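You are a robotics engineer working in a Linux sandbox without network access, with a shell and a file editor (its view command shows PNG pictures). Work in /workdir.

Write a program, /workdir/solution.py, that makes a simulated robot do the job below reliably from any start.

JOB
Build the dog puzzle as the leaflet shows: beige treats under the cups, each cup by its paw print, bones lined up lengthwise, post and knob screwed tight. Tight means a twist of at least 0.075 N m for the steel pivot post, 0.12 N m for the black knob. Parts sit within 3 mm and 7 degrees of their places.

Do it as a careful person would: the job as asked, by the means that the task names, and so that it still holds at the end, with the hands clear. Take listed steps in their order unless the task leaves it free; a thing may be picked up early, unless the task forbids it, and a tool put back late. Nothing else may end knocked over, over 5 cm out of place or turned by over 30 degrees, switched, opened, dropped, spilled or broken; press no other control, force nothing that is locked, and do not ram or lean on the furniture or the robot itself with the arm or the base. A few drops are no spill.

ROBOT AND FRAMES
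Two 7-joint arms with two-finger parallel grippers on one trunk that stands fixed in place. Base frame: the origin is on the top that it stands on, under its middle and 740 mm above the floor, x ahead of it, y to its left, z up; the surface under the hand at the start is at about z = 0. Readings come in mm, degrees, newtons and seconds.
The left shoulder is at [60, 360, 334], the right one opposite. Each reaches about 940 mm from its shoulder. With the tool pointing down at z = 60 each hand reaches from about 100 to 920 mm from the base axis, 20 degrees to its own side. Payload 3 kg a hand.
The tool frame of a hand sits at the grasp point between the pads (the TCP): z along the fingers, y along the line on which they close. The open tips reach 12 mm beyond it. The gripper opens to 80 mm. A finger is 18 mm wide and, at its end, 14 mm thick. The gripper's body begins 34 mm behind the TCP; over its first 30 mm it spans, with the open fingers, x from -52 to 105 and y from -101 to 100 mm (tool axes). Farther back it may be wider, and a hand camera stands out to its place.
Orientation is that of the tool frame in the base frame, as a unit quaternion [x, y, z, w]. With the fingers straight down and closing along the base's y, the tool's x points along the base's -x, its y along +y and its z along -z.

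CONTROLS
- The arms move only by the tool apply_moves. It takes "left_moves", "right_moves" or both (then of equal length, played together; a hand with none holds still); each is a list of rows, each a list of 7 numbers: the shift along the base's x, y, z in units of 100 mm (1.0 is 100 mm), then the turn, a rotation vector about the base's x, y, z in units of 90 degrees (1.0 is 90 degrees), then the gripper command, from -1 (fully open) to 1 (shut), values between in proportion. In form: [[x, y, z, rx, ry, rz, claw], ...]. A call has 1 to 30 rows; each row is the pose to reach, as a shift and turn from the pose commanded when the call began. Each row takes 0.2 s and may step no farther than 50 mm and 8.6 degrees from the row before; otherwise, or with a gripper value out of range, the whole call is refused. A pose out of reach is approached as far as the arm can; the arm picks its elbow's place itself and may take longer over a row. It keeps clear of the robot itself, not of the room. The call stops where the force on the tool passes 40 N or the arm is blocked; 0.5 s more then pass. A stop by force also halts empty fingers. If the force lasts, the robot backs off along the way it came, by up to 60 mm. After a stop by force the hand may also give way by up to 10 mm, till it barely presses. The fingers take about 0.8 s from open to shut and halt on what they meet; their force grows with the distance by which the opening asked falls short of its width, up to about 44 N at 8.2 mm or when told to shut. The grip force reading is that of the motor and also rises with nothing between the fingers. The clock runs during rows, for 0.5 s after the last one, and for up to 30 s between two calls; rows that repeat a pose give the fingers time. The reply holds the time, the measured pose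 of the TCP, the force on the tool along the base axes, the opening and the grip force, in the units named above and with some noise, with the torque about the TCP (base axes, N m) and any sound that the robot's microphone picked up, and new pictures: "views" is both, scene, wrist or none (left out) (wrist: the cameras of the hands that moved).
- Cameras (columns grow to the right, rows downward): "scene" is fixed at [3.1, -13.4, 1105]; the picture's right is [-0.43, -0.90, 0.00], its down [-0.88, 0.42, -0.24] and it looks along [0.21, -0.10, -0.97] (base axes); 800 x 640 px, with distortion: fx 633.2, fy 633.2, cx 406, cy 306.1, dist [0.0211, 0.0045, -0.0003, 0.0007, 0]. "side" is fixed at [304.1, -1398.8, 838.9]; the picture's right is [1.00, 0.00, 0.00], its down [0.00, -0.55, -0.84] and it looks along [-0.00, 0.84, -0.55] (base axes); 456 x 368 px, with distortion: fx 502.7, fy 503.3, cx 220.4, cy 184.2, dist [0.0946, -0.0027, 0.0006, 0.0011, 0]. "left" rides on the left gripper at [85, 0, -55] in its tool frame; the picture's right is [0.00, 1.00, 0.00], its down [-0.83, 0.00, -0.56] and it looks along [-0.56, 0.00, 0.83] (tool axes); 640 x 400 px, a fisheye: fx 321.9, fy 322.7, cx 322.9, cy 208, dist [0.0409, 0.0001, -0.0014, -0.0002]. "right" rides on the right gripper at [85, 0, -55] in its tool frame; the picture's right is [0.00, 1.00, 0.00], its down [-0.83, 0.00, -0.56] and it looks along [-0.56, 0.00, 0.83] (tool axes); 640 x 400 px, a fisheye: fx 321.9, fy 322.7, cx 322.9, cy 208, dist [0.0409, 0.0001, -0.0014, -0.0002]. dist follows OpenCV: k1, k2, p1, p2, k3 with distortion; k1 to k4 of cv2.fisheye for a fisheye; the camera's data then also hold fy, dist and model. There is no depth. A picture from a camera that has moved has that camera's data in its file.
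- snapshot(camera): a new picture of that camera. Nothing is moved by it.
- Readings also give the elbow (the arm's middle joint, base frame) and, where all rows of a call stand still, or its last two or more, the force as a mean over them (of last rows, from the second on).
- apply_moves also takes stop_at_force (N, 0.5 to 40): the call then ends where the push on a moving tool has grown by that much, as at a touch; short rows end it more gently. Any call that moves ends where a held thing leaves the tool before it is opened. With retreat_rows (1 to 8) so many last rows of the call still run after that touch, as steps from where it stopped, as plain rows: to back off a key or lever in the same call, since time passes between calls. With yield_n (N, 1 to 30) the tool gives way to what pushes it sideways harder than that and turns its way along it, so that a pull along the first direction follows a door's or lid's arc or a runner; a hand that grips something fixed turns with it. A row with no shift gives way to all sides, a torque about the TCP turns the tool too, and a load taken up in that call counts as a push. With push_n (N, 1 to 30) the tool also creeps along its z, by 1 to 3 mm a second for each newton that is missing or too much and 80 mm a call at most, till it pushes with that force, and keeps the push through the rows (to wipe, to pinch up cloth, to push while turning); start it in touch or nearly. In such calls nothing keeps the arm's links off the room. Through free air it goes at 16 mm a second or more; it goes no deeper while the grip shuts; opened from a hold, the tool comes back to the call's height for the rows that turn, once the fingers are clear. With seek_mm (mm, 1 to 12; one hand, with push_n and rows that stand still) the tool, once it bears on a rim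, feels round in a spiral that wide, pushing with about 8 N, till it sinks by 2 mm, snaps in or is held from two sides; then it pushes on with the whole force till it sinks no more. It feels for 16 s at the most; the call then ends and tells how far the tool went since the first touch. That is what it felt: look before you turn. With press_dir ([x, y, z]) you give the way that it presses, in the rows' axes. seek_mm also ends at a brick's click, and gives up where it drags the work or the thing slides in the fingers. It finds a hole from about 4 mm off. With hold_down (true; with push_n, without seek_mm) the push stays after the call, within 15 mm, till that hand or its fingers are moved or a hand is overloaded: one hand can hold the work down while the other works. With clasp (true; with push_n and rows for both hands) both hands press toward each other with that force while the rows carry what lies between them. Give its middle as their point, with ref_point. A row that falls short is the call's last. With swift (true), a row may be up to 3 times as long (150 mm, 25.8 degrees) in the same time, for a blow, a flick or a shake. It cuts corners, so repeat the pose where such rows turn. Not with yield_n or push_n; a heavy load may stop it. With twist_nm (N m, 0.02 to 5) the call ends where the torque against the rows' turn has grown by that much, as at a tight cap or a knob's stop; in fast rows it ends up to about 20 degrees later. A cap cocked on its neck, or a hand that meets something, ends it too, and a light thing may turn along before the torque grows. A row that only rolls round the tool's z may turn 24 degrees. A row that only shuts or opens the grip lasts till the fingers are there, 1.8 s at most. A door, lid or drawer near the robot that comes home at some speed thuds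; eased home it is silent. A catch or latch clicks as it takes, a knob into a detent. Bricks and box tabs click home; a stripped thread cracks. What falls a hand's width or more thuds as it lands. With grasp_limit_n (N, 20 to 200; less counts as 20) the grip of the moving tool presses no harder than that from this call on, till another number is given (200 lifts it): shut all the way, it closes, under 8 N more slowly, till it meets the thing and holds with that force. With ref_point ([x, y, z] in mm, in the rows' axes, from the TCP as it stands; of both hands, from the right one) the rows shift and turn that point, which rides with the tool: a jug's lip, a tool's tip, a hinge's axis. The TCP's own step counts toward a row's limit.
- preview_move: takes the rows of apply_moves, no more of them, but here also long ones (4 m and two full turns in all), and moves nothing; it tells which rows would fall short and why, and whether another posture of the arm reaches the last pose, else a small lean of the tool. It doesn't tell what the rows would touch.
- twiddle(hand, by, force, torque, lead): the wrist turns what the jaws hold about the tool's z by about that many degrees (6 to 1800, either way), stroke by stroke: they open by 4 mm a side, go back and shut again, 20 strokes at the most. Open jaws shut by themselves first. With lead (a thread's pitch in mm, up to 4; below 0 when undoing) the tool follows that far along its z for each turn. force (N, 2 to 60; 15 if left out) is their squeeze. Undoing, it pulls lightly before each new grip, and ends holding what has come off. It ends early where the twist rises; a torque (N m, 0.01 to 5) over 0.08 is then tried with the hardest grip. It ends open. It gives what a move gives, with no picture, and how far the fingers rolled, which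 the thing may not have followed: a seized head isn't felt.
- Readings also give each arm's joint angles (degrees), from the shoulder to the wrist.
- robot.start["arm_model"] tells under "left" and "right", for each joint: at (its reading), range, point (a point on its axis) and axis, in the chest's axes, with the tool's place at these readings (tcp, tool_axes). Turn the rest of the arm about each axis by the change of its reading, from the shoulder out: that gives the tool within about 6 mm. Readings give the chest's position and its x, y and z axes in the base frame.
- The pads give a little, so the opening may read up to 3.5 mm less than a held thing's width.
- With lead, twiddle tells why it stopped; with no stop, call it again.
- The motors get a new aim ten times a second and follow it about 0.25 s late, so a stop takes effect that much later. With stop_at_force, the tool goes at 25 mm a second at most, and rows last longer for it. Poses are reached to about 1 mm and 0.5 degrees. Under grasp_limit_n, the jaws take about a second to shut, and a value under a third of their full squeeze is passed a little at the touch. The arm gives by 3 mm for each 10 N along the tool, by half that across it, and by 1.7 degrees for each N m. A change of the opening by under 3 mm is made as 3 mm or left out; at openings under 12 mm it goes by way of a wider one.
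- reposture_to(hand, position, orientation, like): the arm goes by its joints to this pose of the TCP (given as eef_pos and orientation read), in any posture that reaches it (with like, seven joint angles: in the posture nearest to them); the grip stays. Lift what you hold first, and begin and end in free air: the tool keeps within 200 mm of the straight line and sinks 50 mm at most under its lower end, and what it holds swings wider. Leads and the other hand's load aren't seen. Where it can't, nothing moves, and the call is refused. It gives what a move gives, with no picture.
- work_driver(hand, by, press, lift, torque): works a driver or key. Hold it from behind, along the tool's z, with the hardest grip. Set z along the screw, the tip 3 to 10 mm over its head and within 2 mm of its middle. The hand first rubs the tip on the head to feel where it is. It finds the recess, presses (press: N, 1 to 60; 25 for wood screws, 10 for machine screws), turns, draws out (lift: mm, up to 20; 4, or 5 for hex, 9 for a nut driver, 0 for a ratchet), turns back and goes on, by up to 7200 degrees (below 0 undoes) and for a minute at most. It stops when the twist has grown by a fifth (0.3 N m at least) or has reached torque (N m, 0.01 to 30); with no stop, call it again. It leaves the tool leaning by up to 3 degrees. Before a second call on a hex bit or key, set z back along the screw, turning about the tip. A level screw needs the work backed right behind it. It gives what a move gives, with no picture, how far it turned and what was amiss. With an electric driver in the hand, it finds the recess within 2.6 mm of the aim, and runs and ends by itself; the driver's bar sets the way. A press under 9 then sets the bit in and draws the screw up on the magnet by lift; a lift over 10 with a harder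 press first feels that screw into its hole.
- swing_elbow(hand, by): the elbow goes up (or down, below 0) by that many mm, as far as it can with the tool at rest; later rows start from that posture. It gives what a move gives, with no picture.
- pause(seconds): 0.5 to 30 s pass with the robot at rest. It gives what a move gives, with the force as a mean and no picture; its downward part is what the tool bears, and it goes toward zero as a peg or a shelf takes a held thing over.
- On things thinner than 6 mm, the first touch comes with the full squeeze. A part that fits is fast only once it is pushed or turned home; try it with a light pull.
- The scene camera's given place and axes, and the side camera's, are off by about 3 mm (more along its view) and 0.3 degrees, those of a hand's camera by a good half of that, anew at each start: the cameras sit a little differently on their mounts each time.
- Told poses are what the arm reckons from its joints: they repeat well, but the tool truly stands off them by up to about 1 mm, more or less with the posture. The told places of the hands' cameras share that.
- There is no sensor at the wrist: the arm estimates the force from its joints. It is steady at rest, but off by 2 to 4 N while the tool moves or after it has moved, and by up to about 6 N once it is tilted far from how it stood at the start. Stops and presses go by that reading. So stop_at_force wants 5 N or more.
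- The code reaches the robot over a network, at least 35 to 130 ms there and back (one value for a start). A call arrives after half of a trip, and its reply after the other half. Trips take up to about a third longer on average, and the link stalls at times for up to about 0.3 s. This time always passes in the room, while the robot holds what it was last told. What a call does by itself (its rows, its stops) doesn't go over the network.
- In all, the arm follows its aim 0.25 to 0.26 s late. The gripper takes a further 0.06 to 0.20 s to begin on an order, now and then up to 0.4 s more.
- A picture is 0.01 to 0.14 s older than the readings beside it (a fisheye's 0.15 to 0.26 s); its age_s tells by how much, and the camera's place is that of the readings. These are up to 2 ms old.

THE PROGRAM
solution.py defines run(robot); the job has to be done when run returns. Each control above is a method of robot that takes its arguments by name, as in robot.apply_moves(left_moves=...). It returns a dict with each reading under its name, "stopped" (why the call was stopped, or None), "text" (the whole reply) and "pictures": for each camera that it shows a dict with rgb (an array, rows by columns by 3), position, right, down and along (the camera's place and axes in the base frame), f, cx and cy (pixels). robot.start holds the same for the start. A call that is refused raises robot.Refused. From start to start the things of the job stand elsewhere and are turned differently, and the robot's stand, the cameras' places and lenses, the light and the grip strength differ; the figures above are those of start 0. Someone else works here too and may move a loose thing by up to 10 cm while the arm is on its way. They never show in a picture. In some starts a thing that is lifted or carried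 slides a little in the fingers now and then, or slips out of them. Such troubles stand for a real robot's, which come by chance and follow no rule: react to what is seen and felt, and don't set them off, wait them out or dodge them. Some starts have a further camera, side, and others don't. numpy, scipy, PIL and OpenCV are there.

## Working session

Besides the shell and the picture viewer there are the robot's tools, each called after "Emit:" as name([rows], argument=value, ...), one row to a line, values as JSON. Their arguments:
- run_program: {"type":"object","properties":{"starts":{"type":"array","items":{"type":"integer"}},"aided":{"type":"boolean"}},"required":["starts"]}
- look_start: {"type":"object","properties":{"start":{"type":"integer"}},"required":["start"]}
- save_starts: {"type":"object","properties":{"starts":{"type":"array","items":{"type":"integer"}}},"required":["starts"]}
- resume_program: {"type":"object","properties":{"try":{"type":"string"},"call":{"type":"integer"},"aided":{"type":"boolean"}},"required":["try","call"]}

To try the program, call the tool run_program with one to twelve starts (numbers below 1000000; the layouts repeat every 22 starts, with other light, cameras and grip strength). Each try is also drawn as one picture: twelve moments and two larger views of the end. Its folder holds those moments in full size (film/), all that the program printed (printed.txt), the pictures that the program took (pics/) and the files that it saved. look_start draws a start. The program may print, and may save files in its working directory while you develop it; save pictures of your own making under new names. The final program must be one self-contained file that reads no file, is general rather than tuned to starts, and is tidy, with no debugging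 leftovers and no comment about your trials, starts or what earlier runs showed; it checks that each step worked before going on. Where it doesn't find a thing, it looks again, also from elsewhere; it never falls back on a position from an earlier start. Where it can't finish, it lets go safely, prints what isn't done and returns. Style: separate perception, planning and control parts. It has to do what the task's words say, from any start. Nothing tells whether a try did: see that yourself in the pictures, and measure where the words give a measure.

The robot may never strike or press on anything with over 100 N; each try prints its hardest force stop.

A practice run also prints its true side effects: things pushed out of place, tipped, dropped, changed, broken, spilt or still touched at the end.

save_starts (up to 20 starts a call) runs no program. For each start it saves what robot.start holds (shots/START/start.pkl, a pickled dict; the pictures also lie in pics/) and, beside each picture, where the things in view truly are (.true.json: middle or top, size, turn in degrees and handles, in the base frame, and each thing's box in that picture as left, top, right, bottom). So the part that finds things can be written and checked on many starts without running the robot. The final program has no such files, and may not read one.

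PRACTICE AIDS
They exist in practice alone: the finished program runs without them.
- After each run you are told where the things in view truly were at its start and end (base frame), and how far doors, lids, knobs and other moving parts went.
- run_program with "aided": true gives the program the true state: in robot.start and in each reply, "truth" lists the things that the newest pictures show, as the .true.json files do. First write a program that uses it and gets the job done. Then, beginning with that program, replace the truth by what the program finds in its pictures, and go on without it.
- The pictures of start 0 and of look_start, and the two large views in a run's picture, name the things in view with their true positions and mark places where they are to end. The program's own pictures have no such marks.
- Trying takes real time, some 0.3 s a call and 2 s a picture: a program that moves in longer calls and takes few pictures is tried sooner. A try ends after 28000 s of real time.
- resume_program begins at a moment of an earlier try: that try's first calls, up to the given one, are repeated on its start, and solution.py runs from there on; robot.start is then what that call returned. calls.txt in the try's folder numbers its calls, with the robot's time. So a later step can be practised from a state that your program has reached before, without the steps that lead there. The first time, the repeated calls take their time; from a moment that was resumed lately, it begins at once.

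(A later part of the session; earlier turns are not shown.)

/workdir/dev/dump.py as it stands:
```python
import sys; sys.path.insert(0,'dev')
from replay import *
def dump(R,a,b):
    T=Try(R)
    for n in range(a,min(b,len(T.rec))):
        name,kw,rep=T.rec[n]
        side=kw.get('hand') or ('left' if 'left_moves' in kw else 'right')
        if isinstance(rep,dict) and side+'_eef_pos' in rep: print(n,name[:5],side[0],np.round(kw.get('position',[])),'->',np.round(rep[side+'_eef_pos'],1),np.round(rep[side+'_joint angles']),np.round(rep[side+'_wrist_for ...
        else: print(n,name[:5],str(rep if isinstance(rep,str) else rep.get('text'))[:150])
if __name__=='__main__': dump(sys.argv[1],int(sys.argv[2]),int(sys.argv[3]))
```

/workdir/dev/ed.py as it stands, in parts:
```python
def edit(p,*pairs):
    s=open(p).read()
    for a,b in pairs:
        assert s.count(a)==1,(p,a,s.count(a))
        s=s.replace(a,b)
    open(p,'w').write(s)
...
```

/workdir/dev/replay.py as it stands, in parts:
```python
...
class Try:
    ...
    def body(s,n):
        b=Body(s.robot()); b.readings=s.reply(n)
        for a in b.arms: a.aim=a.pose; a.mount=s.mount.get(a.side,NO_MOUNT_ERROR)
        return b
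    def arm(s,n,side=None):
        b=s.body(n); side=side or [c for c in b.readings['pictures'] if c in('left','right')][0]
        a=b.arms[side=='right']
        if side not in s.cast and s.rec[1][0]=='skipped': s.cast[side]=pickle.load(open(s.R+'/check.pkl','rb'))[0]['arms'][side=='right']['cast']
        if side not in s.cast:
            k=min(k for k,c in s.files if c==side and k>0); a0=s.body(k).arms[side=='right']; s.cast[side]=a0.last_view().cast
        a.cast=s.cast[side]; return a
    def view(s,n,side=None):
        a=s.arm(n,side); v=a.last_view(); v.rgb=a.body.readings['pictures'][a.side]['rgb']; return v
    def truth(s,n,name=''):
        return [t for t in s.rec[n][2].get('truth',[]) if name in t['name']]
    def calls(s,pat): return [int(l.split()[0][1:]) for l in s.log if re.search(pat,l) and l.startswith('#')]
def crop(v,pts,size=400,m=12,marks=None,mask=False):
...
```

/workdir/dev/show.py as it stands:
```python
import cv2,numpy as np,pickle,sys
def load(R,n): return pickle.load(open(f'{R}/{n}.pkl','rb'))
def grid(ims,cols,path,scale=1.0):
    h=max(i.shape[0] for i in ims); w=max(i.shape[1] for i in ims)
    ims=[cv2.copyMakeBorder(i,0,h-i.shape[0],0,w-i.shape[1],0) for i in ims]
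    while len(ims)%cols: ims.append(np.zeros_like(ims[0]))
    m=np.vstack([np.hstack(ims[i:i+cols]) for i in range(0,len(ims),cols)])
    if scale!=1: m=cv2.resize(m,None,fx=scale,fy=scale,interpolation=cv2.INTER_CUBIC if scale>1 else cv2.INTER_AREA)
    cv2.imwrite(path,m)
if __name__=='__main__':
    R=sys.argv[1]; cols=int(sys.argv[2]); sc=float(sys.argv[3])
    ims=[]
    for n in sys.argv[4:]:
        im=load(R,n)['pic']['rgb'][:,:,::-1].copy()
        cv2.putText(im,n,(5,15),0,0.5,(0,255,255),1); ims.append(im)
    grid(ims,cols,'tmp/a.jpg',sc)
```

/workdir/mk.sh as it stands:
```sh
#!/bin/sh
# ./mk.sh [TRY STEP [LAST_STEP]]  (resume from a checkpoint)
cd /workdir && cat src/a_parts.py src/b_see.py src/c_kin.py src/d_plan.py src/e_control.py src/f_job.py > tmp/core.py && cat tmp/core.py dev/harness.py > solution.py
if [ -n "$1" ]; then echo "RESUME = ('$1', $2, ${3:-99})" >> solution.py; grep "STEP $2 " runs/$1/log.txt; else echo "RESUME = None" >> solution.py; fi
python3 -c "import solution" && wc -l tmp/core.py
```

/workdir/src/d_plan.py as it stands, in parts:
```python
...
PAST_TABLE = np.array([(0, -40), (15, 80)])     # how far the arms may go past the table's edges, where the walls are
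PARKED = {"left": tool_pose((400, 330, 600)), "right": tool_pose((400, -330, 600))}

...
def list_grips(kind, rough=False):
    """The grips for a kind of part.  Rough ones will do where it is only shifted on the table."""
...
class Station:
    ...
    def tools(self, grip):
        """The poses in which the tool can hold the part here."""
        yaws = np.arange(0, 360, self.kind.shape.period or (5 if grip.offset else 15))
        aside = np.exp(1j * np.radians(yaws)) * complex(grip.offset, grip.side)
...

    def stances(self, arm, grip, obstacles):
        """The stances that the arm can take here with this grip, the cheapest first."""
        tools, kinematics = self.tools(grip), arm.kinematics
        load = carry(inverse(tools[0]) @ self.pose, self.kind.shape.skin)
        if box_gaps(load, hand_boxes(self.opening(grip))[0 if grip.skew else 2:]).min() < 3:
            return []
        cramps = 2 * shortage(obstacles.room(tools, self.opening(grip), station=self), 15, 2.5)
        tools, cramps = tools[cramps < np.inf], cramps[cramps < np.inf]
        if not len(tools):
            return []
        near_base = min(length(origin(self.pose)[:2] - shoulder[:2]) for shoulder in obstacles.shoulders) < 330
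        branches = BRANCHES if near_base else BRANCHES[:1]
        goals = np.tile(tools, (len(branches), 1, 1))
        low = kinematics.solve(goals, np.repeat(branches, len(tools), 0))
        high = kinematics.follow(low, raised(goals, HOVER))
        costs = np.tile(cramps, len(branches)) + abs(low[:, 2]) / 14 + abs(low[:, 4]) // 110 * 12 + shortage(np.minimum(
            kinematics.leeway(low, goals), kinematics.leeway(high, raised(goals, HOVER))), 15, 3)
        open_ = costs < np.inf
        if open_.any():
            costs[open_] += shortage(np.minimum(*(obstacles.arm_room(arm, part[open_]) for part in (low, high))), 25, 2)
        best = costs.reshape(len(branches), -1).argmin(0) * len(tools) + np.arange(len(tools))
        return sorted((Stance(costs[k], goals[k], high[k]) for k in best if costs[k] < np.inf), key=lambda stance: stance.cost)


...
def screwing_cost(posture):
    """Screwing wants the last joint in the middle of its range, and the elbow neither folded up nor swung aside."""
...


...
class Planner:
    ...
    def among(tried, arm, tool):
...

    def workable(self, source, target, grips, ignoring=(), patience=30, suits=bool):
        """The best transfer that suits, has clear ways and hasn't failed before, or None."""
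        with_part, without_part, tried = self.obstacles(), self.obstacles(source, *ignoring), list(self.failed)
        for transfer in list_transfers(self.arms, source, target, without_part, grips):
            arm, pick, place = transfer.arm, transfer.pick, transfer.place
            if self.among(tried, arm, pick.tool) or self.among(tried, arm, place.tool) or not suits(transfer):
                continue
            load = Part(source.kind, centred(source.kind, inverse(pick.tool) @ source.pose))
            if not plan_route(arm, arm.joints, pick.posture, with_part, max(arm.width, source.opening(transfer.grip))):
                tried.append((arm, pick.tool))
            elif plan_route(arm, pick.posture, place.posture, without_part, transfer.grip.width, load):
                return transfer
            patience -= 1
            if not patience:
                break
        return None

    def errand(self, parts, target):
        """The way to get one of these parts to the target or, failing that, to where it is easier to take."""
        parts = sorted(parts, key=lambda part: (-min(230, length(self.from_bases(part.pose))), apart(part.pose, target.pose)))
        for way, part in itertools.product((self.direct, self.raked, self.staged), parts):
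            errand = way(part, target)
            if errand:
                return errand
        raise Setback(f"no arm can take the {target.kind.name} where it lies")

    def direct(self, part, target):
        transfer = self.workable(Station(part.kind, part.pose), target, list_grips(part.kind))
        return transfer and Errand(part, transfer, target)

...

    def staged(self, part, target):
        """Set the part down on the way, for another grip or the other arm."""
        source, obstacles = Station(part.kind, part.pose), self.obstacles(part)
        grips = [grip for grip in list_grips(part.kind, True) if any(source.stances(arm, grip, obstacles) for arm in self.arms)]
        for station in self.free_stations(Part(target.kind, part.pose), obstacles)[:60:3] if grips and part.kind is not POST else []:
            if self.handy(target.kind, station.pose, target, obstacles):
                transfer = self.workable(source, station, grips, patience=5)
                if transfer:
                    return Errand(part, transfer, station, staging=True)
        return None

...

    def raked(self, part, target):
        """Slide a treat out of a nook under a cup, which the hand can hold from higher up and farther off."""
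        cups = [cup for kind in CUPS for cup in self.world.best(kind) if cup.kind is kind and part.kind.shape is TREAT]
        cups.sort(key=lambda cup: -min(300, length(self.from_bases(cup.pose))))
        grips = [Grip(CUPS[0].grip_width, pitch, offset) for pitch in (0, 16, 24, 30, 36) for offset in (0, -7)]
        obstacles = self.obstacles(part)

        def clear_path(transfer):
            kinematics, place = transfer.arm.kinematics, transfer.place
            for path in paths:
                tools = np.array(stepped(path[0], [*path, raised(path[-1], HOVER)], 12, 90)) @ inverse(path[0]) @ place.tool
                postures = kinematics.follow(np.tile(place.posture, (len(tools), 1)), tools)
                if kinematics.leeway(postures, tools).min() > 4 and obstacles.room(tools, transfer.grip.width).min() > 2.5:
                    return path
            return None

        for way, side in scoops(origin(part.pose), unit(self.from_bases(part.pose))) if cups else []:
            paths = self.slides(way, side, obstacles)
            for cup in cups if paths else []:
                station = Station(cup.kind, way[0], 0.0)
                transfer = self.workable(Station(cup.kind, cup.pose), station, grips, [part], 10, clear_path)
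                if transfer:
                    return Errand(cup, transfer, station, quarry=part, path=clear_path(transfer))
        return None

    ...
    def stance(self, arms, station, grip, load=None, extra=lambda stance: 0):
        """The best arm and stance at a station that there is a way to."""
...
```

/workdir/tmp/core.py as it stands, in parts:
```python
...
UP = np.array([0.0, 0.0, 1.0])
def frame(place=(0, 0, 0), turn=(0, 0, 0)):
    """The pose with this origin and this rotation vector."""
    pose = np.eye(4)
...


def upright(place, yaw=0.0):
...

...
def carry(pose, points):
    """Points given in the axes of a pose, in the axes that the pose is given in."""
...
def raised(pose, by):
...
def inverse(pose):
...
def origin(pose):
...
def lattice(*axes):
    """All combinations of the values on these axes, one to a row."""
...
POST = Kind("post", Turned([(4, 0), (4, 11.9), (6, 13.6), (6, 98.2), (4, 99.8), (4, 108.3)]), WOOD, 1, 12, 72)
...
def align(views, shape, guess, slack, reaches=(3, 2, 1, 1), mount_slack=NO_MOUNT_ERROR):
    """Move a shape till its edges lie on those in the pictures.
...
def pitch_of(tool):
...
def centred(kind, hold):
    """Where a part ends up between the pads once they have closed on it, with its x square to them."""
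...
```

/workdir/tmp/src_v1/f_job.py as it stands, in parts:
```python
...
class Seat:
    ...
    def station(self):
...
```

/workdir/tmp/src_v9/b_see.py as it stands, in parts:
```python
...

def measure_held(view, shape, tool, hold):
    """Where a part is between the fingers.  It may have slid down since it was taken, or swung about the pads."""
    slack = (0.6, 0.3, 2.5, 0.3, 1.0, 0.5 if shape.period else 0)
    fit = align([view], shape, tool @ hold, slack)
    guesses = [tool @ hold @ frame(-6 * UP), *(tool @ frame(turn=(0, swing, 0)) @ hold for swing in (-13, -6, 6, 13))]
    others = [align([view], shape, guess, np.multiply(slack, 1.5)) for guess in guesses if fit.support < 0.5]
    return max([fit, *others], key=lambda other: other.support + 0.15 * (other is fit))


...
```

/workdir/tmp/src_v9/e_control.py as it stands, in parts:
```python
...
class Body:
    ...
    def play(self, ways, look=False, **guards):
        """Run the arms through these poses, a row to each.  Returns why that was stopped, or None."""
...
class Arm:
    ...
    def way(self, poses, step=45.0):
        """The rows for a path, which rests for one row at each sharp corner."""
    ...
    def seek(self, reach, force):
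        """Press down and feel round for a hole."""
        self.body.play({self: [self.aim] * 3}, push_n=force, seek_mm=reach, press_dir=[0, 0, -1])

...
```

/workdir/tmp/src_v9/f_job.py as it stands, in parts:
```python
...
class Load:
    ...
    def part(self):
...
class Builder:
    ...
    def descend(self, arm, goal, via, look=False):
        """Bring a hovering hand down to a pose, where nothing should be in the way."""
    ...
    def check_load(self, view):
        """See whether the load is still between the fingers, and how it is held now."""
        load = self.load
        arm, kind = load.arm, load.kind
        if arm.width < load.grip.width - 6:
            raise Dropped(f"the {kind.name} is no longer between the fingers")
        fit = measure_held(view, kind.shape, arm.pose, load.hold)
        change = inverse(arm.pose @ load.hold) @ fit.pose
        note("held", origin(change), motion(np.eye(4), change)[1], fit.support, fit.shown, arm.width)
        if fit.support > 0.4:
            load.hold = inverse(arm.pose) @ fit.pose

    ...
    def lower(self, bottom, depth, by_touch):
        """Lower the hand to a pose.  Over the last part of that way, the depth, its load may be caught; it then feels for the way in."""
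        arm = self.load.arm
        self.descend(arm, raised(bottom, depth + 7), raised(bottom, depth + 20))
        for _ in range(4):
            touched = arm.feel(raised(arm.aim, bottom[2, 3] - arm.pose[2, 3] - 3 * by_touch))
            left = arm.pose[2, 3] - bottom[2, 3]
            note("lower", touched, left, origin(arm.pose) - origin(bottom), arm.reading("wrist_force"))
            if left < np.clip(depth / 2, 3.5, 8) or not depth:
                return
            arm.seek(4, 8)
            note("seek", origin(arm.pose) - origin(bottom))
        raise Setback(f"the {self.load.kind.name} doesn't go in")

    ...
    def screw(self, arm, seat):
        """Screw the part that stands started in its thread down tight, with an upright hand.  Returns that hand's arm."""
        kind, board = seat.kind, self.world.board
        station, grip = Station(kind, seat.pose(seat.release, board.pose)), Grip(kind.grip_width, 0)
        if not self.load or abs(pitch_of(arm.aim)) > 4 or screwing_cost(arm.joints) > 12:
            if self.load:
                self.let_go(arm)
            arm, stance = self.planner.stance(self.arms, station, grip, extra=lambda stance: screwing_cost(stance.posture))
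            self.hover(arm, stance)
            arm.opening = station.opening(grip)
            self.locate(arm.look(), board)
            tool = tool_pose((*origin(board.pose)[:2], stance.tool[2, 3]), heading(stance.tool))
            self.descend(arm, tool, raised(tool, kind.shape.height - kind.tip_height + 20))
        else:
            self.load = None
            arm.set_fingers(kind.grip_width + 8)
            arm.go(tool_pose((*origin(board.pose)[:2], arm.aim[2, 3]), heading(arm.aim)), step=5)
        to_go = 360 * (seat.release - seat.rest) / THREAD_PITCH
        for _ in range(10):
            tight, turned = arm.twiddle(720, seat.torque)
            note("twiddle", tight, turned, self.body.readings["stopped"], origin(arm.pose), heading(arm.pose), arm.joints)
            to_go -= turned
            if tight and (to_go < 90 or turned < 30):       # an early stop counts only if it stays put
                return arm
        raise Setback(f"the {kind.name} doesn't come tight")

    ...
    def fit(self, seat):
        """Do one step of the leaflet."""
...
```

```bash
cd /workdir && for r in 182 183 187 195 196; do grep -A8 "STEP 8 " runs/044_start$r/log.txt | grep "held" | head -1; done; cat > tmp/q.py <<'E'
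import sys; sys.path.insert(0,'dev')
from replay import *
T=Try('044_start214'); U=Try('044_start182'); n=U.calls('STEP 8 ')[0]; m=[k for k in U.calls(' held ') if k>n][0]
ims=[cv2.resize(T.view(k).rgb[:,:,::-1][60:340,180:460],None,fx=1.5,fy=1.5) for k in (153,158,162)]+[cv2.resize(U.view(m).rgb[:,:,::-1][60:340,180:460],None,fx=1.5,fy=1.5)]
cv2.imwrite('tmp/a.png',np.clip(np.hstack(ims)*1.4,0,255))
for k in (153,154,155,156,157,158,160): print(k,[(t['name'],t['centre'],t.get('tilt')) for t in T.rec[k][2]['truth'] if 'post' in t['name'] or 'block' in t['name']])
E
python3 tmp/q.py
```

```text
#159 t304 held [0.7 0.4 -0.1] [-0.3 -0.3 -0.0] 0.74 0.63 11.90
#152 t290 held [1.1 -0.4 -0.2] [0.0 -0.2 0.0] 0.82 0.63 11.90
#161 t317 held [0.4 0.1 0.2] [0.0 -0.1 0.0] 0.84 0.63 11.80
#160 t306 held [0.2 -0.3 -0.2] [-0.0 0.1 0.0] 0.78 0.62 11.90
#183 t350 held [-0.3 0.2 -0.6] [-0.2 0.5 -0.0] 0.71 0.65 12.00
153 []
154 []
155 []
156 []
157 []
158 []
160 [][ WARN:0@0.559] global loadsave.cpp:1063 imwrite_ Unsupported depth image for selected encoder is fallbacked to CV_8U.
```

View /workdir/tmp/a.png

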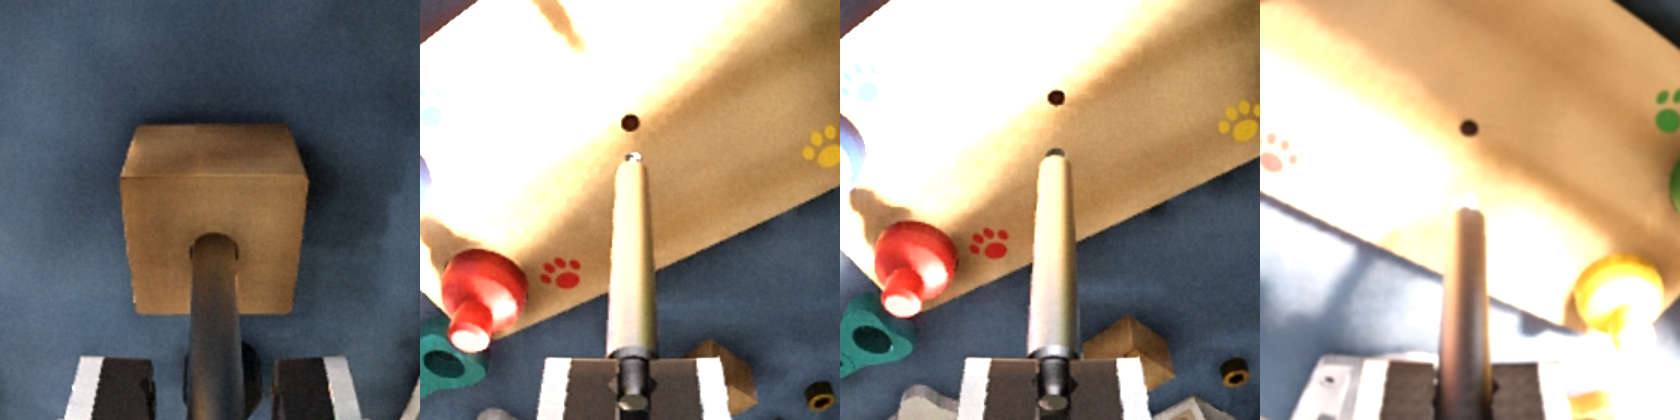

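```bash
cd /workdir && cat > tmp/q.py <<'E'
import sys; sys.path.insert(0,'dev')
from replay import *
for d in ['044_start214']+[os.path.basename(f) for f in sorted(glob.glob('runs/044*')+glob.glob('runs/038*')) if '214' not in f]:
    T=Try(d); n=T.calls('STEP 8 ')
    if not n: continue
    b=[k for k in T.calls(' bottom ') if k>n[0]][0]; ms=[k for k in T.calls(' held ') if k>n[0]][:4 if '214' in d else 1]
    l=[x for x in T.log if x.startswith(f'#{b} ') and 'bottom' in x][0]; p=np.array(re.search(r'\[([^\]]*)\]',l)[1].split(),float)
    hold=centred(POST,inverse(T.arm(b).pose)@upright(p))
    for m in ms:
        v=T.view(m); tool=T.arm(m).pose; out=[]
        for s in range(0,36,5):
            f=align([v],POST.shape,tool@hold@frame(-s*UP),np.multiply((0.6,0.3,2.5,0.3,1.0,0),1.5 if s else 1)); out.append('%5.1f:%.2f'%(origin(inverse(tool@hold)@f.pose)[2],f.support))
        print(d[9:],m,*out)
E
python3 tmp/q.py
```

```text
214 158  -0.6:0.59  -6.3:0.57 -10.9:0.59 -17.7:0.57 -20.0:0.74 -25.2:0.66 -30.1:0.86 -34.4:0.70Traceback (most recent call last):
  File "/workdir/tmp/q.py", line 10, in <module>
    v=T.view(m); tool=T.arm(m).pose; out=[]
  File "/workdir/dev/replay.py", line 41, in view
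    a=s.arm(n,side); v=a.last_view(); v.rgb=a.body.readings['pictures'][a.side]['rgb']; return v
  File "/workdir/dev/replay.py", line 34, in arm
    b=s.body(n); side=side or [c for c in b.readings['pictures'] if c in('left','right')][0]
                              ~~~~~~~~~~~~~~~~~~~~~~~~~~~~~~~~~~~~~~~~~~~~~~~~~~~~~~~~~~~^^^
IndexError: list index out of range
```

```bash
cd /workdir && python3 - <<'E'
s=open('tmp/q.py').read()
s=s.replace("v=T.view(m); tool","m=max(k for k,c in T.files if k<=m and c in('left','right')); v=T.view(m); tool")
exec(s)
E
```

```text
214 158  -0.6:0.59  -6.3:0.57 -10.9:0.59 -17.7:0.57 -20.0:0.74 -25.2:0.66 -30.1:0.86 -34.4:0.70
214 158  -0.6:0.59  -6.3:0.57 -10.9:0.59 -17.7:0.57 -20.0:0.74 -25.2:0.66 -30.1:0.86 -34.4:0.70
214 164   0.0:0.55  -4.9:0.60 -11.1:0.62 -16.5:0.62 -20.6:0.81 -24.5:0.77 -28.9:0.75 -33.5:0.74
214 164   0.0:0.55  -4.9:0.60 -11.1:0.62 -16.5:0.62 -20.6:0.81 -24.5:0.77 -28.9:0.75 -33.5:0.74
177 163  -0.5:0.79  -3.4:0.72  -9.6:0.60 -16.1:0.43 -21.9:0.36 -27.3:0.39 -32.7:0.38 -37.0:0.32
180 196  -0.7:0.83  -4.2:0.73 -10.6:0.55 -15.7:0.41 -22.4:0.40 -27.8:0.38 -32.5:0.39 -36.6:0.41
182 268   0.2:0.76  -3.2:0.58 -11.3:0.42 -13.0:0.35 -21.4:0.35 -26.1:0.35 -27.7:0.37 -35.4:0.36
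183 158  -0.0:0.82  -3.3:0.70  -9.3:0.56 -16.7:0.39 -21.3:0.31 -27.1:0.42 -30.9:0.38 -36.3:0.32
185 196   0.1:0.85  -4.1:0.77 -11.2:0.47 -13.6:0.52 -21.8:0.40 -27.7:0.46 -31.2:0.41 -36.2:0.41
187 163  -0.4:0.82  -4.6:0.64 -11.3:0.47 -16.2:0.37 -22.9:0.42 -28.2:0.42 -31.6:0.42 -35.1:0.38
188 187  -0.3:0.84  -2.9:0.69  -7.6:0.43 -12.5:0.47 -16.1:0.33 -21.8:0.30 -32.4:0.41 -33.0:0.32
190 161   0.0:0.74  -4.2:0.62 -10.5:0.50 -16.2:0.44 -22.7:0.37 -28.7:0.37 -33.1:0.39 -37.0:0.36
192 165   0.0:0.82  -2.8:0.73 -12.0:0.55 -16.4:0.44 -22.4:0.46 -27.3:0.41 -30.7:0.42 -35.5:0.44
195 160  -0.8:0.80  -3.8:0.63 -10.8:0.49 -15.3:0.45 -22.4:0.32 -27.3:0.41 -32.0:0.41 -35.1:0.39
196 248  -0.0:0.86  -2.4:0.76 -12.4:0.51 -14.1:0.40 -22.2:0.37 -27.2:0.40 -29.9:0.34 -37.0:0.27
197 217  -1.2:0.83  -4.4:0.77  -6.8:0.83 -14.6:0.53 -21.7:0.44 -27.2:0.46 -30.4:0.45 -36.0:0.41
182 159  -0.1:0.77  -3.9:0.62  -8.6:0.48 -14.7:0.35 -21.9:0.37 -27.1:0.33 -28.6:0.39 -34.1:0.37
183 152  -0.2:0.81  -3.2:0.62 -12.6:0.52 -16.0:0.41 -22.7:0.30 -28.8:0.34 -32.1:0.40 -36.3:0.34
187 161   0.2:0.84  -2.3:0.76 -12.2:0.50 -16.6:0.46 -23.4:0.40 -27.9:0.43 -31.1:0.40 -36.0:0.39
195 160  -0.2:0.78  -3.4:0.62  -9.6:0.44 -15.4:0.40 -23.1:0.35 -27.8:0.39 -31.1:0.38 -36.1:0.35
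196 183  -0.6:0.71  -4.4:0.53  -8.7:0.56 -14.5:0.41 -22.6:0.42 -26.9:0.41 -31.2:0.36 -35.1:0.38
202 196   0.4:0.73  -2.6:0.60  -9.5:0.50 -12.8:0.48 -22.5:0.37 -26.4:0.32 -31.3:0.28 -35.4:0.24
205 152   0.3:0.80  -3.2:0.62  -8.8:0.42 -14.2:0.44 -20.8:0.37 -26.5:0.35 -31.5:0.35 -37.7:0.36
220 160   0.3:0.72  -3.1:0.62 -11.5:0.51 -15.2:0.35 -20.1:0.30 -26.5:0.28 -30.3:0.30 -34.4:0.33
239 160  -1.2:0.78  -4.8:0.67 -10.0:0.55 -16.7:0.42 -23.0:0.35 -26.8:0.33 -32.0:0.37 -36.8:0.27
```

```bash
cd /workdir && cat dev/refus.py | head -30; python3 dev/dump.py 044_start187 200 232 | cut -c1-190; grep REFUSED runs/044*/log.txt | cut -d' ' -f4- | sort | uniq -c | cut -c1-260
```

```text
import sys; sys.path.insert(0,'dev')
from replay import *
def all_repostures(pats):
    out=[]
    for R in pats:
      for d in sorted(glob.glob(f'runs/{R}*')):
        if not os.path.exists(d+'/rec.pkl'): continue
        rec=pickle.load(open(d+'/rec.pkl','rb')); last=rec[0][2]
        K={s:Kinematics(rec[0][2],s) for s in('left','right')}
        for n,(name,kw,r) in enumerate(rec):
            if name=='reposture_to':
                s=kw['hand']; out.append(dict(run=os.path.basename(d),n=n,side=s,K=K[s],q0=np.array(last[s+'_joint angles']),q1=np.array(kw['like']),p0=np.array(last[s+'_eef_pos']),p1=np.array(kw['position']),ok=isinstance(r,dict),w=last[s+'_gripper_width'],f=last[s+'_finger_force'],msg=r if isinstance(r,str) else ''))
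            if isinstance(r,dict) and 'time_s' in r: last=r
    return out
if __name__=='__main__':
    A=all_repostures(sys.argv[1:]); print(len(A),sum(not a['ok'] for a in A),set(a['msg'] for a in A))
    for a in A:
        if a['run'][4:] in('start131','start143') and a['run'][:3]=='031' and a['n']>195 and (max(a['q1'][3],a['q0'][3])>150 and a['side']=='right'):
            r=lambda p:length(p[:2]-a['K'].shoulder[:2])
            print(a['run'][9:],a['n'],'ok ' if a['ok'] else 'REF',a['q0'].round().astype(int),a['q1'].round().astype(int),f"r {r(a['p0']):.0f}->{r(a['p1']):.0f} z {a['p0'][2]:.0f}->{a['p1'][2]:.0f}")
200 apply r [] -> [ 189.7 -471.2   18.9] [-35.  26.  24. 164. 115. -18.  44.] [-0.  1.  1.] 34.1 None 
201 apply r [] -> [ 189.3 -470.8   49.5] [-48.  22.  35. 163. 127. -24.  28.] [-0.  1. -2.] 34.1 None 
202 apply r [] -> [ 190.2 -471.3   94.2] [-64.  13.  47. 161. 144. -30.   8.] [ 0.  2. -2.] 34.1 None P
203 repos r [ 348. -576.  246.] -> [ 348.4 -575.8  246.6] [-62. -11.  45. 146. 143. -30.   8.] [-1.  1. -1.] 34.1 None 
204 repos it found no way there; nothing moved
205 repos r [ 430. -590.  350.] -> [ 430.7 -590.2  351. ] [-59. -15.  44. 134. 141. -31.  10.] [ 0.  2. -1.] 34.1 None 
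206 repos it found no way there; nothing moved
207 repos r [ 488. -582.  477.] -> [ 489.2 -581.   478.1] [-56. -19.  42. 122. 138. -32.  13.] [ 0.  0. -1.] 34.1 None 
208 repos it found no way there; nothing moved
209 repos r [ 498. -476.  773.] -> [ 497.3 -476.3  773.8] [-54. -31.  41.  98. 135. -32.  15.] [ 1.  2. -1.] 34.1 None 
210 repos it found no way there; nothing moved
211 apply r [] -> [ 497.4 -476.4  773.2] [-54. -31.  41.  98. 135. -32.  15.] [ 1.  2. -1.] 34.1 None 
212 apply r [] -> [ 497.4 -476.4  773.2] [-54. -31.  41.  98. 135. -32.  15.] [ 1.  2. -1.] 34.1 None P
213 repos r [ 515. -507.  848.] -> [ 514.7 -506.8  848.4] [-86. -49.  47. 105. 119.   2.   7.] [1. 3. 1.] 34.1 None 
214 repos it found no way there; nothing moved
215 repos r [ 516. -507.  898.] -> [ 515.8 -506.   898.1] [-72. -35.  45. 103.  74. -10.  38.] [ 1.  2. -1.] 34.1 None 
216 repos r [ 606. -317.  765.] -> [ 607.  -317.   763.9] [-15. -22.   9. 122. -33. -20.  54.] [1. 2. 0.] 34.1 None 
217 repos it found no way there; nothing moved
218 repos r [ 551. -275.  804.] -> [ 551.3 -275.1  803.3] [ -9. -31.   8. 123. -33. -11.  55.] [ 2.  2. -0.] 34.1 None 
219 repos it found no way there; nothing moved
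220 repos r [ 454. -255.  954.] -> [ 454.8 -255.3  953.6] [-10. -36.   9. 112. -30. -11.  53.] [1. 2. 1.] 34.1 None 
221 repos it found no way there; nothing moved
222 apply r [] -> [ 454.  -255.9  954.5] [ -9. -36.   9. 112. -30. -11.  53.] [ 2.  3. -0.] 34.1 None 
223 apply r [] -> [ 453.9 -256.   954.6] [ -9. -36.   9. 112. -30. -11.  53.] [ 2.  3. -0.] 34.1 None P
224 repos r [678. -54. 593.] -> [678.2 -54.1 592.9] [ 17.  -1.   9. 105. -27.  20.  83.] [2. 1. 1.] 34.1 None 
225 repos r [495. 141. 144.] -> [495.8 140.8 144.6] [ 51.  34.   1.  98. -22.  52. 111.] [ 0.  1. -1.] 34.1 None 
226 repos r [495. 141.  94.] -> [494.8 141.6  94.4] [ 52.  39.   1.  98. -22.  47. 113.] [2. 0. 1.] 34.1 None 
227 apply r [] -> [494.9 141.6  94.4] [ 52.  39.   1.  98. -22.  47. 113.] [2. 0. 1.] 34.1 None P
228 apply r [] -> [494.3 142.   25.9] [ 58.  47.  -6.  96. -17.  41. 111.] [0. 1. 2.] 34.1 None 
229 apply r [] -> [494.6 142.6  18.8] [ 60.  48. -10.  96. -14.  40. 110.] [0. 2. 5.] 33.9 None 
230 apply r [] -> [494.5 142.7  18.8] [ 60.  48.  -9.  96. -14.  40. 110.] [-0.  1.  2.] 45.0 None 
231 apply r [] -> [493.8 141.6  46.2] [ 60.  45. -10.  97. -14.  42. 109.] [ 0.  0. -1.] 45.0 None 
     13 reposture_to it found no way there; nothing moved
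```

```bash
cd /workdir && cat > tmp/q.py <<'E'
import glob,pickle,re,collections,os
C=collections.defaultdict(list)
for d in sorted(glob.glob('runs/0[234]*')):
    if not os.path.exists(d+'/rec.pkl'): continue
    rec=pickle.load(open(d+'/rec.pkl','rb'))
    for n,(name,kw,r) in enumerate(rec):
        if kw and 'seek_mm' in kw and isinstance(r,dict):
            s='left' if 'left_moves' in kw else 'right'
            C[re.sub(r'left|right|\d+(\.\d+)?','#',str(r['stopped']))[:200]].append((d[5:],n,round(r[s+'_eef_pos'][2]-rec[n-1][2][s+'_eef_pos'][2],1),round(r['time_s']-rec[n-1][2]['time_s'])))
            last=r
for k,v in C.items(): print(len(v),k,[x[2:] for x in v][:60],sep='\n   ')
print([k for k in last if k not in('truth','pictures')]); print(last['text'][:700])
E
python3 tmp/q.py
```

```text
46
   stopped in row # (# hand): it sank and bears again, or is held from two sides; the commanded pose is now the measured one
   [(-37.4, 7), (-7.8, 6), (-38.3, 7), (-7.0, 10), (-8.5, 10), (-5.8, 3), (-38.5, 5), (-44.2, 9), (-6.1, 4), (-38.1, 5), (-14.1, 3), (-5.7, 2), (-5.1, 9), (-5.5, 2), (-37.8, 5), (-5.6, 2), (-27.4, 8), (-5.6, 2), (-38.4, 5), (-5.6, 3), (-42.9, 7), (-38.7, 11), (-4.6, 7), (-38.0, 5), (-28.9, 5), (0.0, 7), (0.1, 6), (-13.8, 3), (-38.9, 5), (-6.3, 3), (-7.3, 5), (-42.0, 5), (-5.6, 2), (-5.8, 3), (-5.8, 3), (-5.9, 2), (-6.4, 3), (-38.3, 5), (-41.7, 4), (-37.4, 7), (-13.6, 6), (-47.7, 5), (-4.7, 6), (-30.3, 10), (-8.1, 9), (-13.7, 7)]
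11
   None
   [(-2.2, 17), (-1.2, 17), (-0.8, 17), (-0.4, 17), (-2.3, 17), (0.3, 17), (-6.6, 18), (-4.9, 17), (-1.4, 17), (-7.6, 18), (-71.5, 13)]
['stopped', 'text', 'time_s', 'left_eef_pos', 'left_orientation', 'left_wrist_force', 'left_mean force', 'left_torque', 'left_gripper_width', 'left_finger_force', 'left_joint angles', 'left_elbow', 'right_eef_pos', 'right_orientation', 'right_wrist_force', 'right_mean force', 'right_torque', 'right_gripper_width', 'right_finger_force', 'right_joint angles', 'right_elbow', "left joints allow a turn about the tool's z of", 'the left tool went since the first touch', 'chest position', 'chest axes', 'stopped in row 3 (left hand)']
time_s: 712.1
left_eef_pos: [286.9, -188.7, 117.2]
left_orientation: [0.939, 0.343, 0.01, -0.007]
left_wrist_force: [0.8, 0.7, 3.4]
left_mean force: [-0.69, -1.5, 7.16]
left_torque: [-0.13, 0.17, 0.07]
left_gripper_width: 22.7
left_finger_force: 24.6
left_joint angles: [64.5, 25.8, 3.3, 117.3, -4.3, 37.7, -69.0]
left_elbow: [147.1, 166.9, 582.9]
right_eef_pos: [399.9, -330.0, 600.3]
right_orientation: [0.002, 1.0, -0.002, 0.0]
right_wrist_force: [-0.2, -0.1, 1.0]
right_mean force: [-0.29, -0.08, 0.71]
right_torque: [-0.08, 0.01, 0.0]
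right_gripper_width: 44.8
right_finger_force: 0.1
right_joint angles: [5.0, -33.2, 0.1, 110.7, -0.1, 102.5, 5.2]
right_elbow: [-44.1, -369.0, 644.2]
left joints
```

```bash
cd /workdir && python3 - <<'E'
import sys; sys.path.insert(0,'dev')
from ed import *
edit('src/b_see.py',
('''def measure_held(view, shape, tool, hold):
    """Where a part is between the fingers.  It may have slid down since it was taken, or swung about the pads."""
''','''def measure_held(view, kind, tool, hold):
    """Where a part is between the fingers.  It may have slid down since it was taken, or swung about the pads."""
    shape = kind.shape
'''),
('''    guesses = [tool @ hold @ frame(-6 * UP), *(tool @ frame(turn=(0, swing, 0)) @ hold for swing in (-13, -6, 6, 13))]
    others = [align([view], shape, guess, np.multiply(slack, 1.5)) for guess in guesses if fit.support < 0.5]
    return max([fit, *others], key=lambda other: other.support + 0.15 * (other is fit))
''','''    guesses = [tool @ hold @ frame(-slide * UP) for slide in np.arange(5, min(shape.height - kind.tip_height, 27), 5)]
    guesses += [tool @ frame(turn=(0, swing, 0)) @ hold for swing in (-13, -6, 6, 13)]
    others = [align([view], shape, guess, np.multiply(slack, 1.5)) for guess in guesses if fit.support < 0.68]
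    return max([fit, *others], key=lambda other: other.support + 0.12 * (other is fit))
'''))
edit('src/e_control.py',
('''        """Press down and feel round for a hole."""
        self.body.play(''','''        """Press down and feel round for a hole.  Returns whether one was found."""
        return bool(self.body.play('''),
("seek_mm=reach, press_dir=[0, 0, -1])","seek_mm=reach, press_dir=[0, 0, -1]))"))
edit('src/f_job.py',
("measure_held(view, kind.shape, arm.pose, load.hold)","measure_held(view, kind, arm.pose, load.hold)"),
("if arm.width < load.grip.width - 6:","if arm.width < 0.7 * load.grip.width - 5:"),
('''        arm = self.load.arm
        self.descend(arm, raised(bottom, depth + 7), raised(bottom, depth + 20))
''','''        arm, leeway = self.load.arm, np.clip(depth / 2, 3.5, 8)
        self.descend(arm, raised(bottom, depth + 9), raised(bottom, depth + 22))
'''),
('''            if left < np.clip(depth / 2, 3.5, 8) or not depth:
                return
            arm.seek(4, 8)
''','''            if left < leeway or not depth:
                return
            if arm.seek(4, 8):
                leeway = 11
'''),
('''        if not self.load or abs(pitch_of(arm.aim)) > 4 or screwing_cost(arm.joints) > 12:
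''','''        held_high = arm.aim[2, 3] - station.tools(grip)[0, 2, 3] > 9
        if not self.load or held_high or abs(pitch_of(arm.aim)) > 4 or screwing_cost(arm.joints) > 12:
'''))
edit('src/d_plan.py',
("PARKED = {","AWKWARD = 100.0         # the cost of a posture with the wrist turned over, which is the last resort\nPARKED = {"),
("abs(low[:, 4]) // 110 * 12","(abs(low[:, 4]) > 110) * AWKWARD"),
('''    def workable(self, source, target, grips, ignoring=(), patience=30, suits=bool):
        """The best transfer that suits, has clear ways and hasn't failed before, or None."""
''','''    def workable(self, source, target, grips, budget, ignoring=(), patience=30, suits=bool):
        """The best transfer within a budget that suits, has clear ways and hasn't failed before, or None."""
'''),
('''            arm, pick, place = transfer.arm, transfer.pick, transfer.place
            if self.among(tried''','''            arm, pick, place = transfer.arm, transfer.pick, transfer.place
            if transfer.cost > budget:
                break
            if self.among(tried'''),
('''        for way, part in itertools.product((self.direct, self.raked, self.staged), parts):
            errand = way(part, target)
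''','''        for budget, way, part in itertools.product((AWKWARD, np.inf), (self.direct, self.raked, self.staged), parts):
            errand = way(part, target, budget)
'''),
("def direct(self, part, target):","def direct(self, part, target, budget):"),
("target, list_grips(part.kind))","target, list_grips(part.kind), budget)"),
("def staged(self, part, target):","def staged(self, part, target, budget):"),
("if any(source.stances(arm, grip, obstacles) for arm in self.arms)]","\n                 if any(stance.cost < budget for arm in self.arms for stance in source.stances(arm, grip, obstacles))]"),
("grips, patience=5)","grips, budget, patience=5)"),
("def raked(self, part, target):","def raked(self, part, target, budget):"),
("grips, [part], 10, clear_path)","grips, budget, [part], 10, clear_path)"))
s=open('src/d_plan.py').read().replace("list_grips(part.kind, True) \n","list_grips(part.kind, True)\n"); open('src/d_plan.py','w').write(s)
E
./mk.sh && (python3 dev/t_plan.py 0 1 2 3 4 5 6 7 8 9 10 > tmp/p1.txt 2>&1 & python3 dev/t_plan.py 11 12 13 14 15 16 17 18 19 20 21 > tmp/p2.txt 2>&1; wait); cat tmp/p1.txt tmp/p2.txt | sed 's/ [a-z]*:unseen//g'
```

```text
2113 tmp/core.py
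0 [ 318. -225.] 20s ora:r-38o57/c21->[445.  50.]
1 [ 279. -220.] 20s ora:r-52o57e168/c40->[ 495. -120.]
2 [ 279. -247.] 19s kno:r20o-6/e164c35
3 [ 300. -184.] 12s kno:r-8/e165c25
4 [257. 181.] 37s bei:l-45e170/c41 bei:r30/c11->[200. 379.]RAKE yellow cup h180 t0 [254. 378.] bei:r8s36/s38c32 gre:l-45/e167c22
5 [ 260. -185.] 14s ora:r-38e170/c22 kno:r-16/e165c24
6 [ 285. -228.] 13s ora:r-45o57e165/c26->[495. 122.] whi:r-31/e168c21
7 [ 286. -121.] 19s ora:r-31o57e167/c23->[445. -21.]
8 [ 261. -222.] 17s whi:r-8o57/c14->[470. -47.]
9 [284. 186.] 38s bei:r36/c13->[190. 379.]RAKE yellow cup h-165 t20 [203. 414.] bei:r24s36/c20 gre:l-45/e165c20
10 [305. -10.] 11s
11 [ 298. -208.] 23s ora:l-31o57s36/c38->[ 495. -183.]
12 [305. 190.] 32s bei:l-31e170/c24 bei:r30/c13->[189. 324.]RAKE yellow cup h165 t0 [194. 266.]
13 [ 322. -186.] 9s
14 [ 321. -222.] 12s ora:r-38o57e163/c21->[445.  78.] whi:r-24/e164c22
15 [ 324. -133.] 16s ora:r-38o57/c21->[295. 117.]
16 [ 264. -210.] 24s bei:l25o-6/c21 ora:r8o-57Fs70/c21->[495. -85.] kno:r-24/c26
17 [ 294. -219.] 12s ora:r-38e168/c20 kno:r16/e164c25
18 [277.  81.] 18s bei:r13o-9Ws69/c34
19 [ 286. -190.] 14s ora:r-52o57e168/c42->[ 495. -140.]
20 [323. -21.] 14s bei:r25o-6s39/c21 ora:l0o57s40/c13->[495.  29.]
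21 [ 303. -211.] 14s ora:r-38o57e170/c38->[295.  39.]
```

```bash
cd /workdir && sed -i 's/(abs(low\[:, 4\]) > 110) \* AWKWARD/(abs(high[:, 4]) > 110) * AWKWARD/' src/d_plan.py && ./mk.sh && cat > tmp/q.py <<'E'
import sys; sys.path.insert(0,'dev')
from replay import *
T=Try('043_start197'); print(T.truth(2,'bone')); print(T.truth(331,'white'))
ks=[k for k,c in T.files if k>320 and c in('left','right')]; print(ks)
P=upright((456,-398,0))
ims=[]
for k in ks[:8]:
    v=T.view(k); ims.append(cv2.resize(crop(v,carry(P,lattice((-90,90),(-40,40),(0,60))),400),(400,300)))
cv2.imwrite('tmp/a.png',np.vstack([np.hstack(ims[:4]),np.hstack(ims[4:8])]))
E
python3 tmp/q.py
```

```text
2113 tmp/core.py
[{'name': 'orange treat bone', 'centre': [132.0, -530.0, 11.0], 'size': [148.0, 52.0, 21.0], 'yaw': 5.0, 'tilt': 0, 'foot_top_z': [0.0, 21.0]}, {'name': 'teal treat bone', 'centre': [276.0, -510.0, 11.0], 'size': [148.0, 52.0, 21.0], 'yaw': -108.0, 'tilt': 0, 'foot_top_z': [0.0, 21.0]}, {'name': 'white cover bone', 'centre': [447.0, -526.0, 8.0], 'size': [148.0, 52.0, 15.0], 'yaw': -1.0, 'tilt': 0, 'foot_top_z': [0.0, 15.0]}]
[{'name': 'white cover bone', 'centre': [455.0, -398.0, 26.0], 'size': [148.0, 52.0, 15.0], 'yaw': 0.0, 'tilt': 90, 'foot_top_z': [0.0, 52.0]}]
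[323, 325, 327, 329, 331, 333, 335, 338, 340, 342, 345, 347, 349, 351, 353, 355, 358, 360, 362, 365, 367, 369, 371, 373, 375, 377, 380]
```

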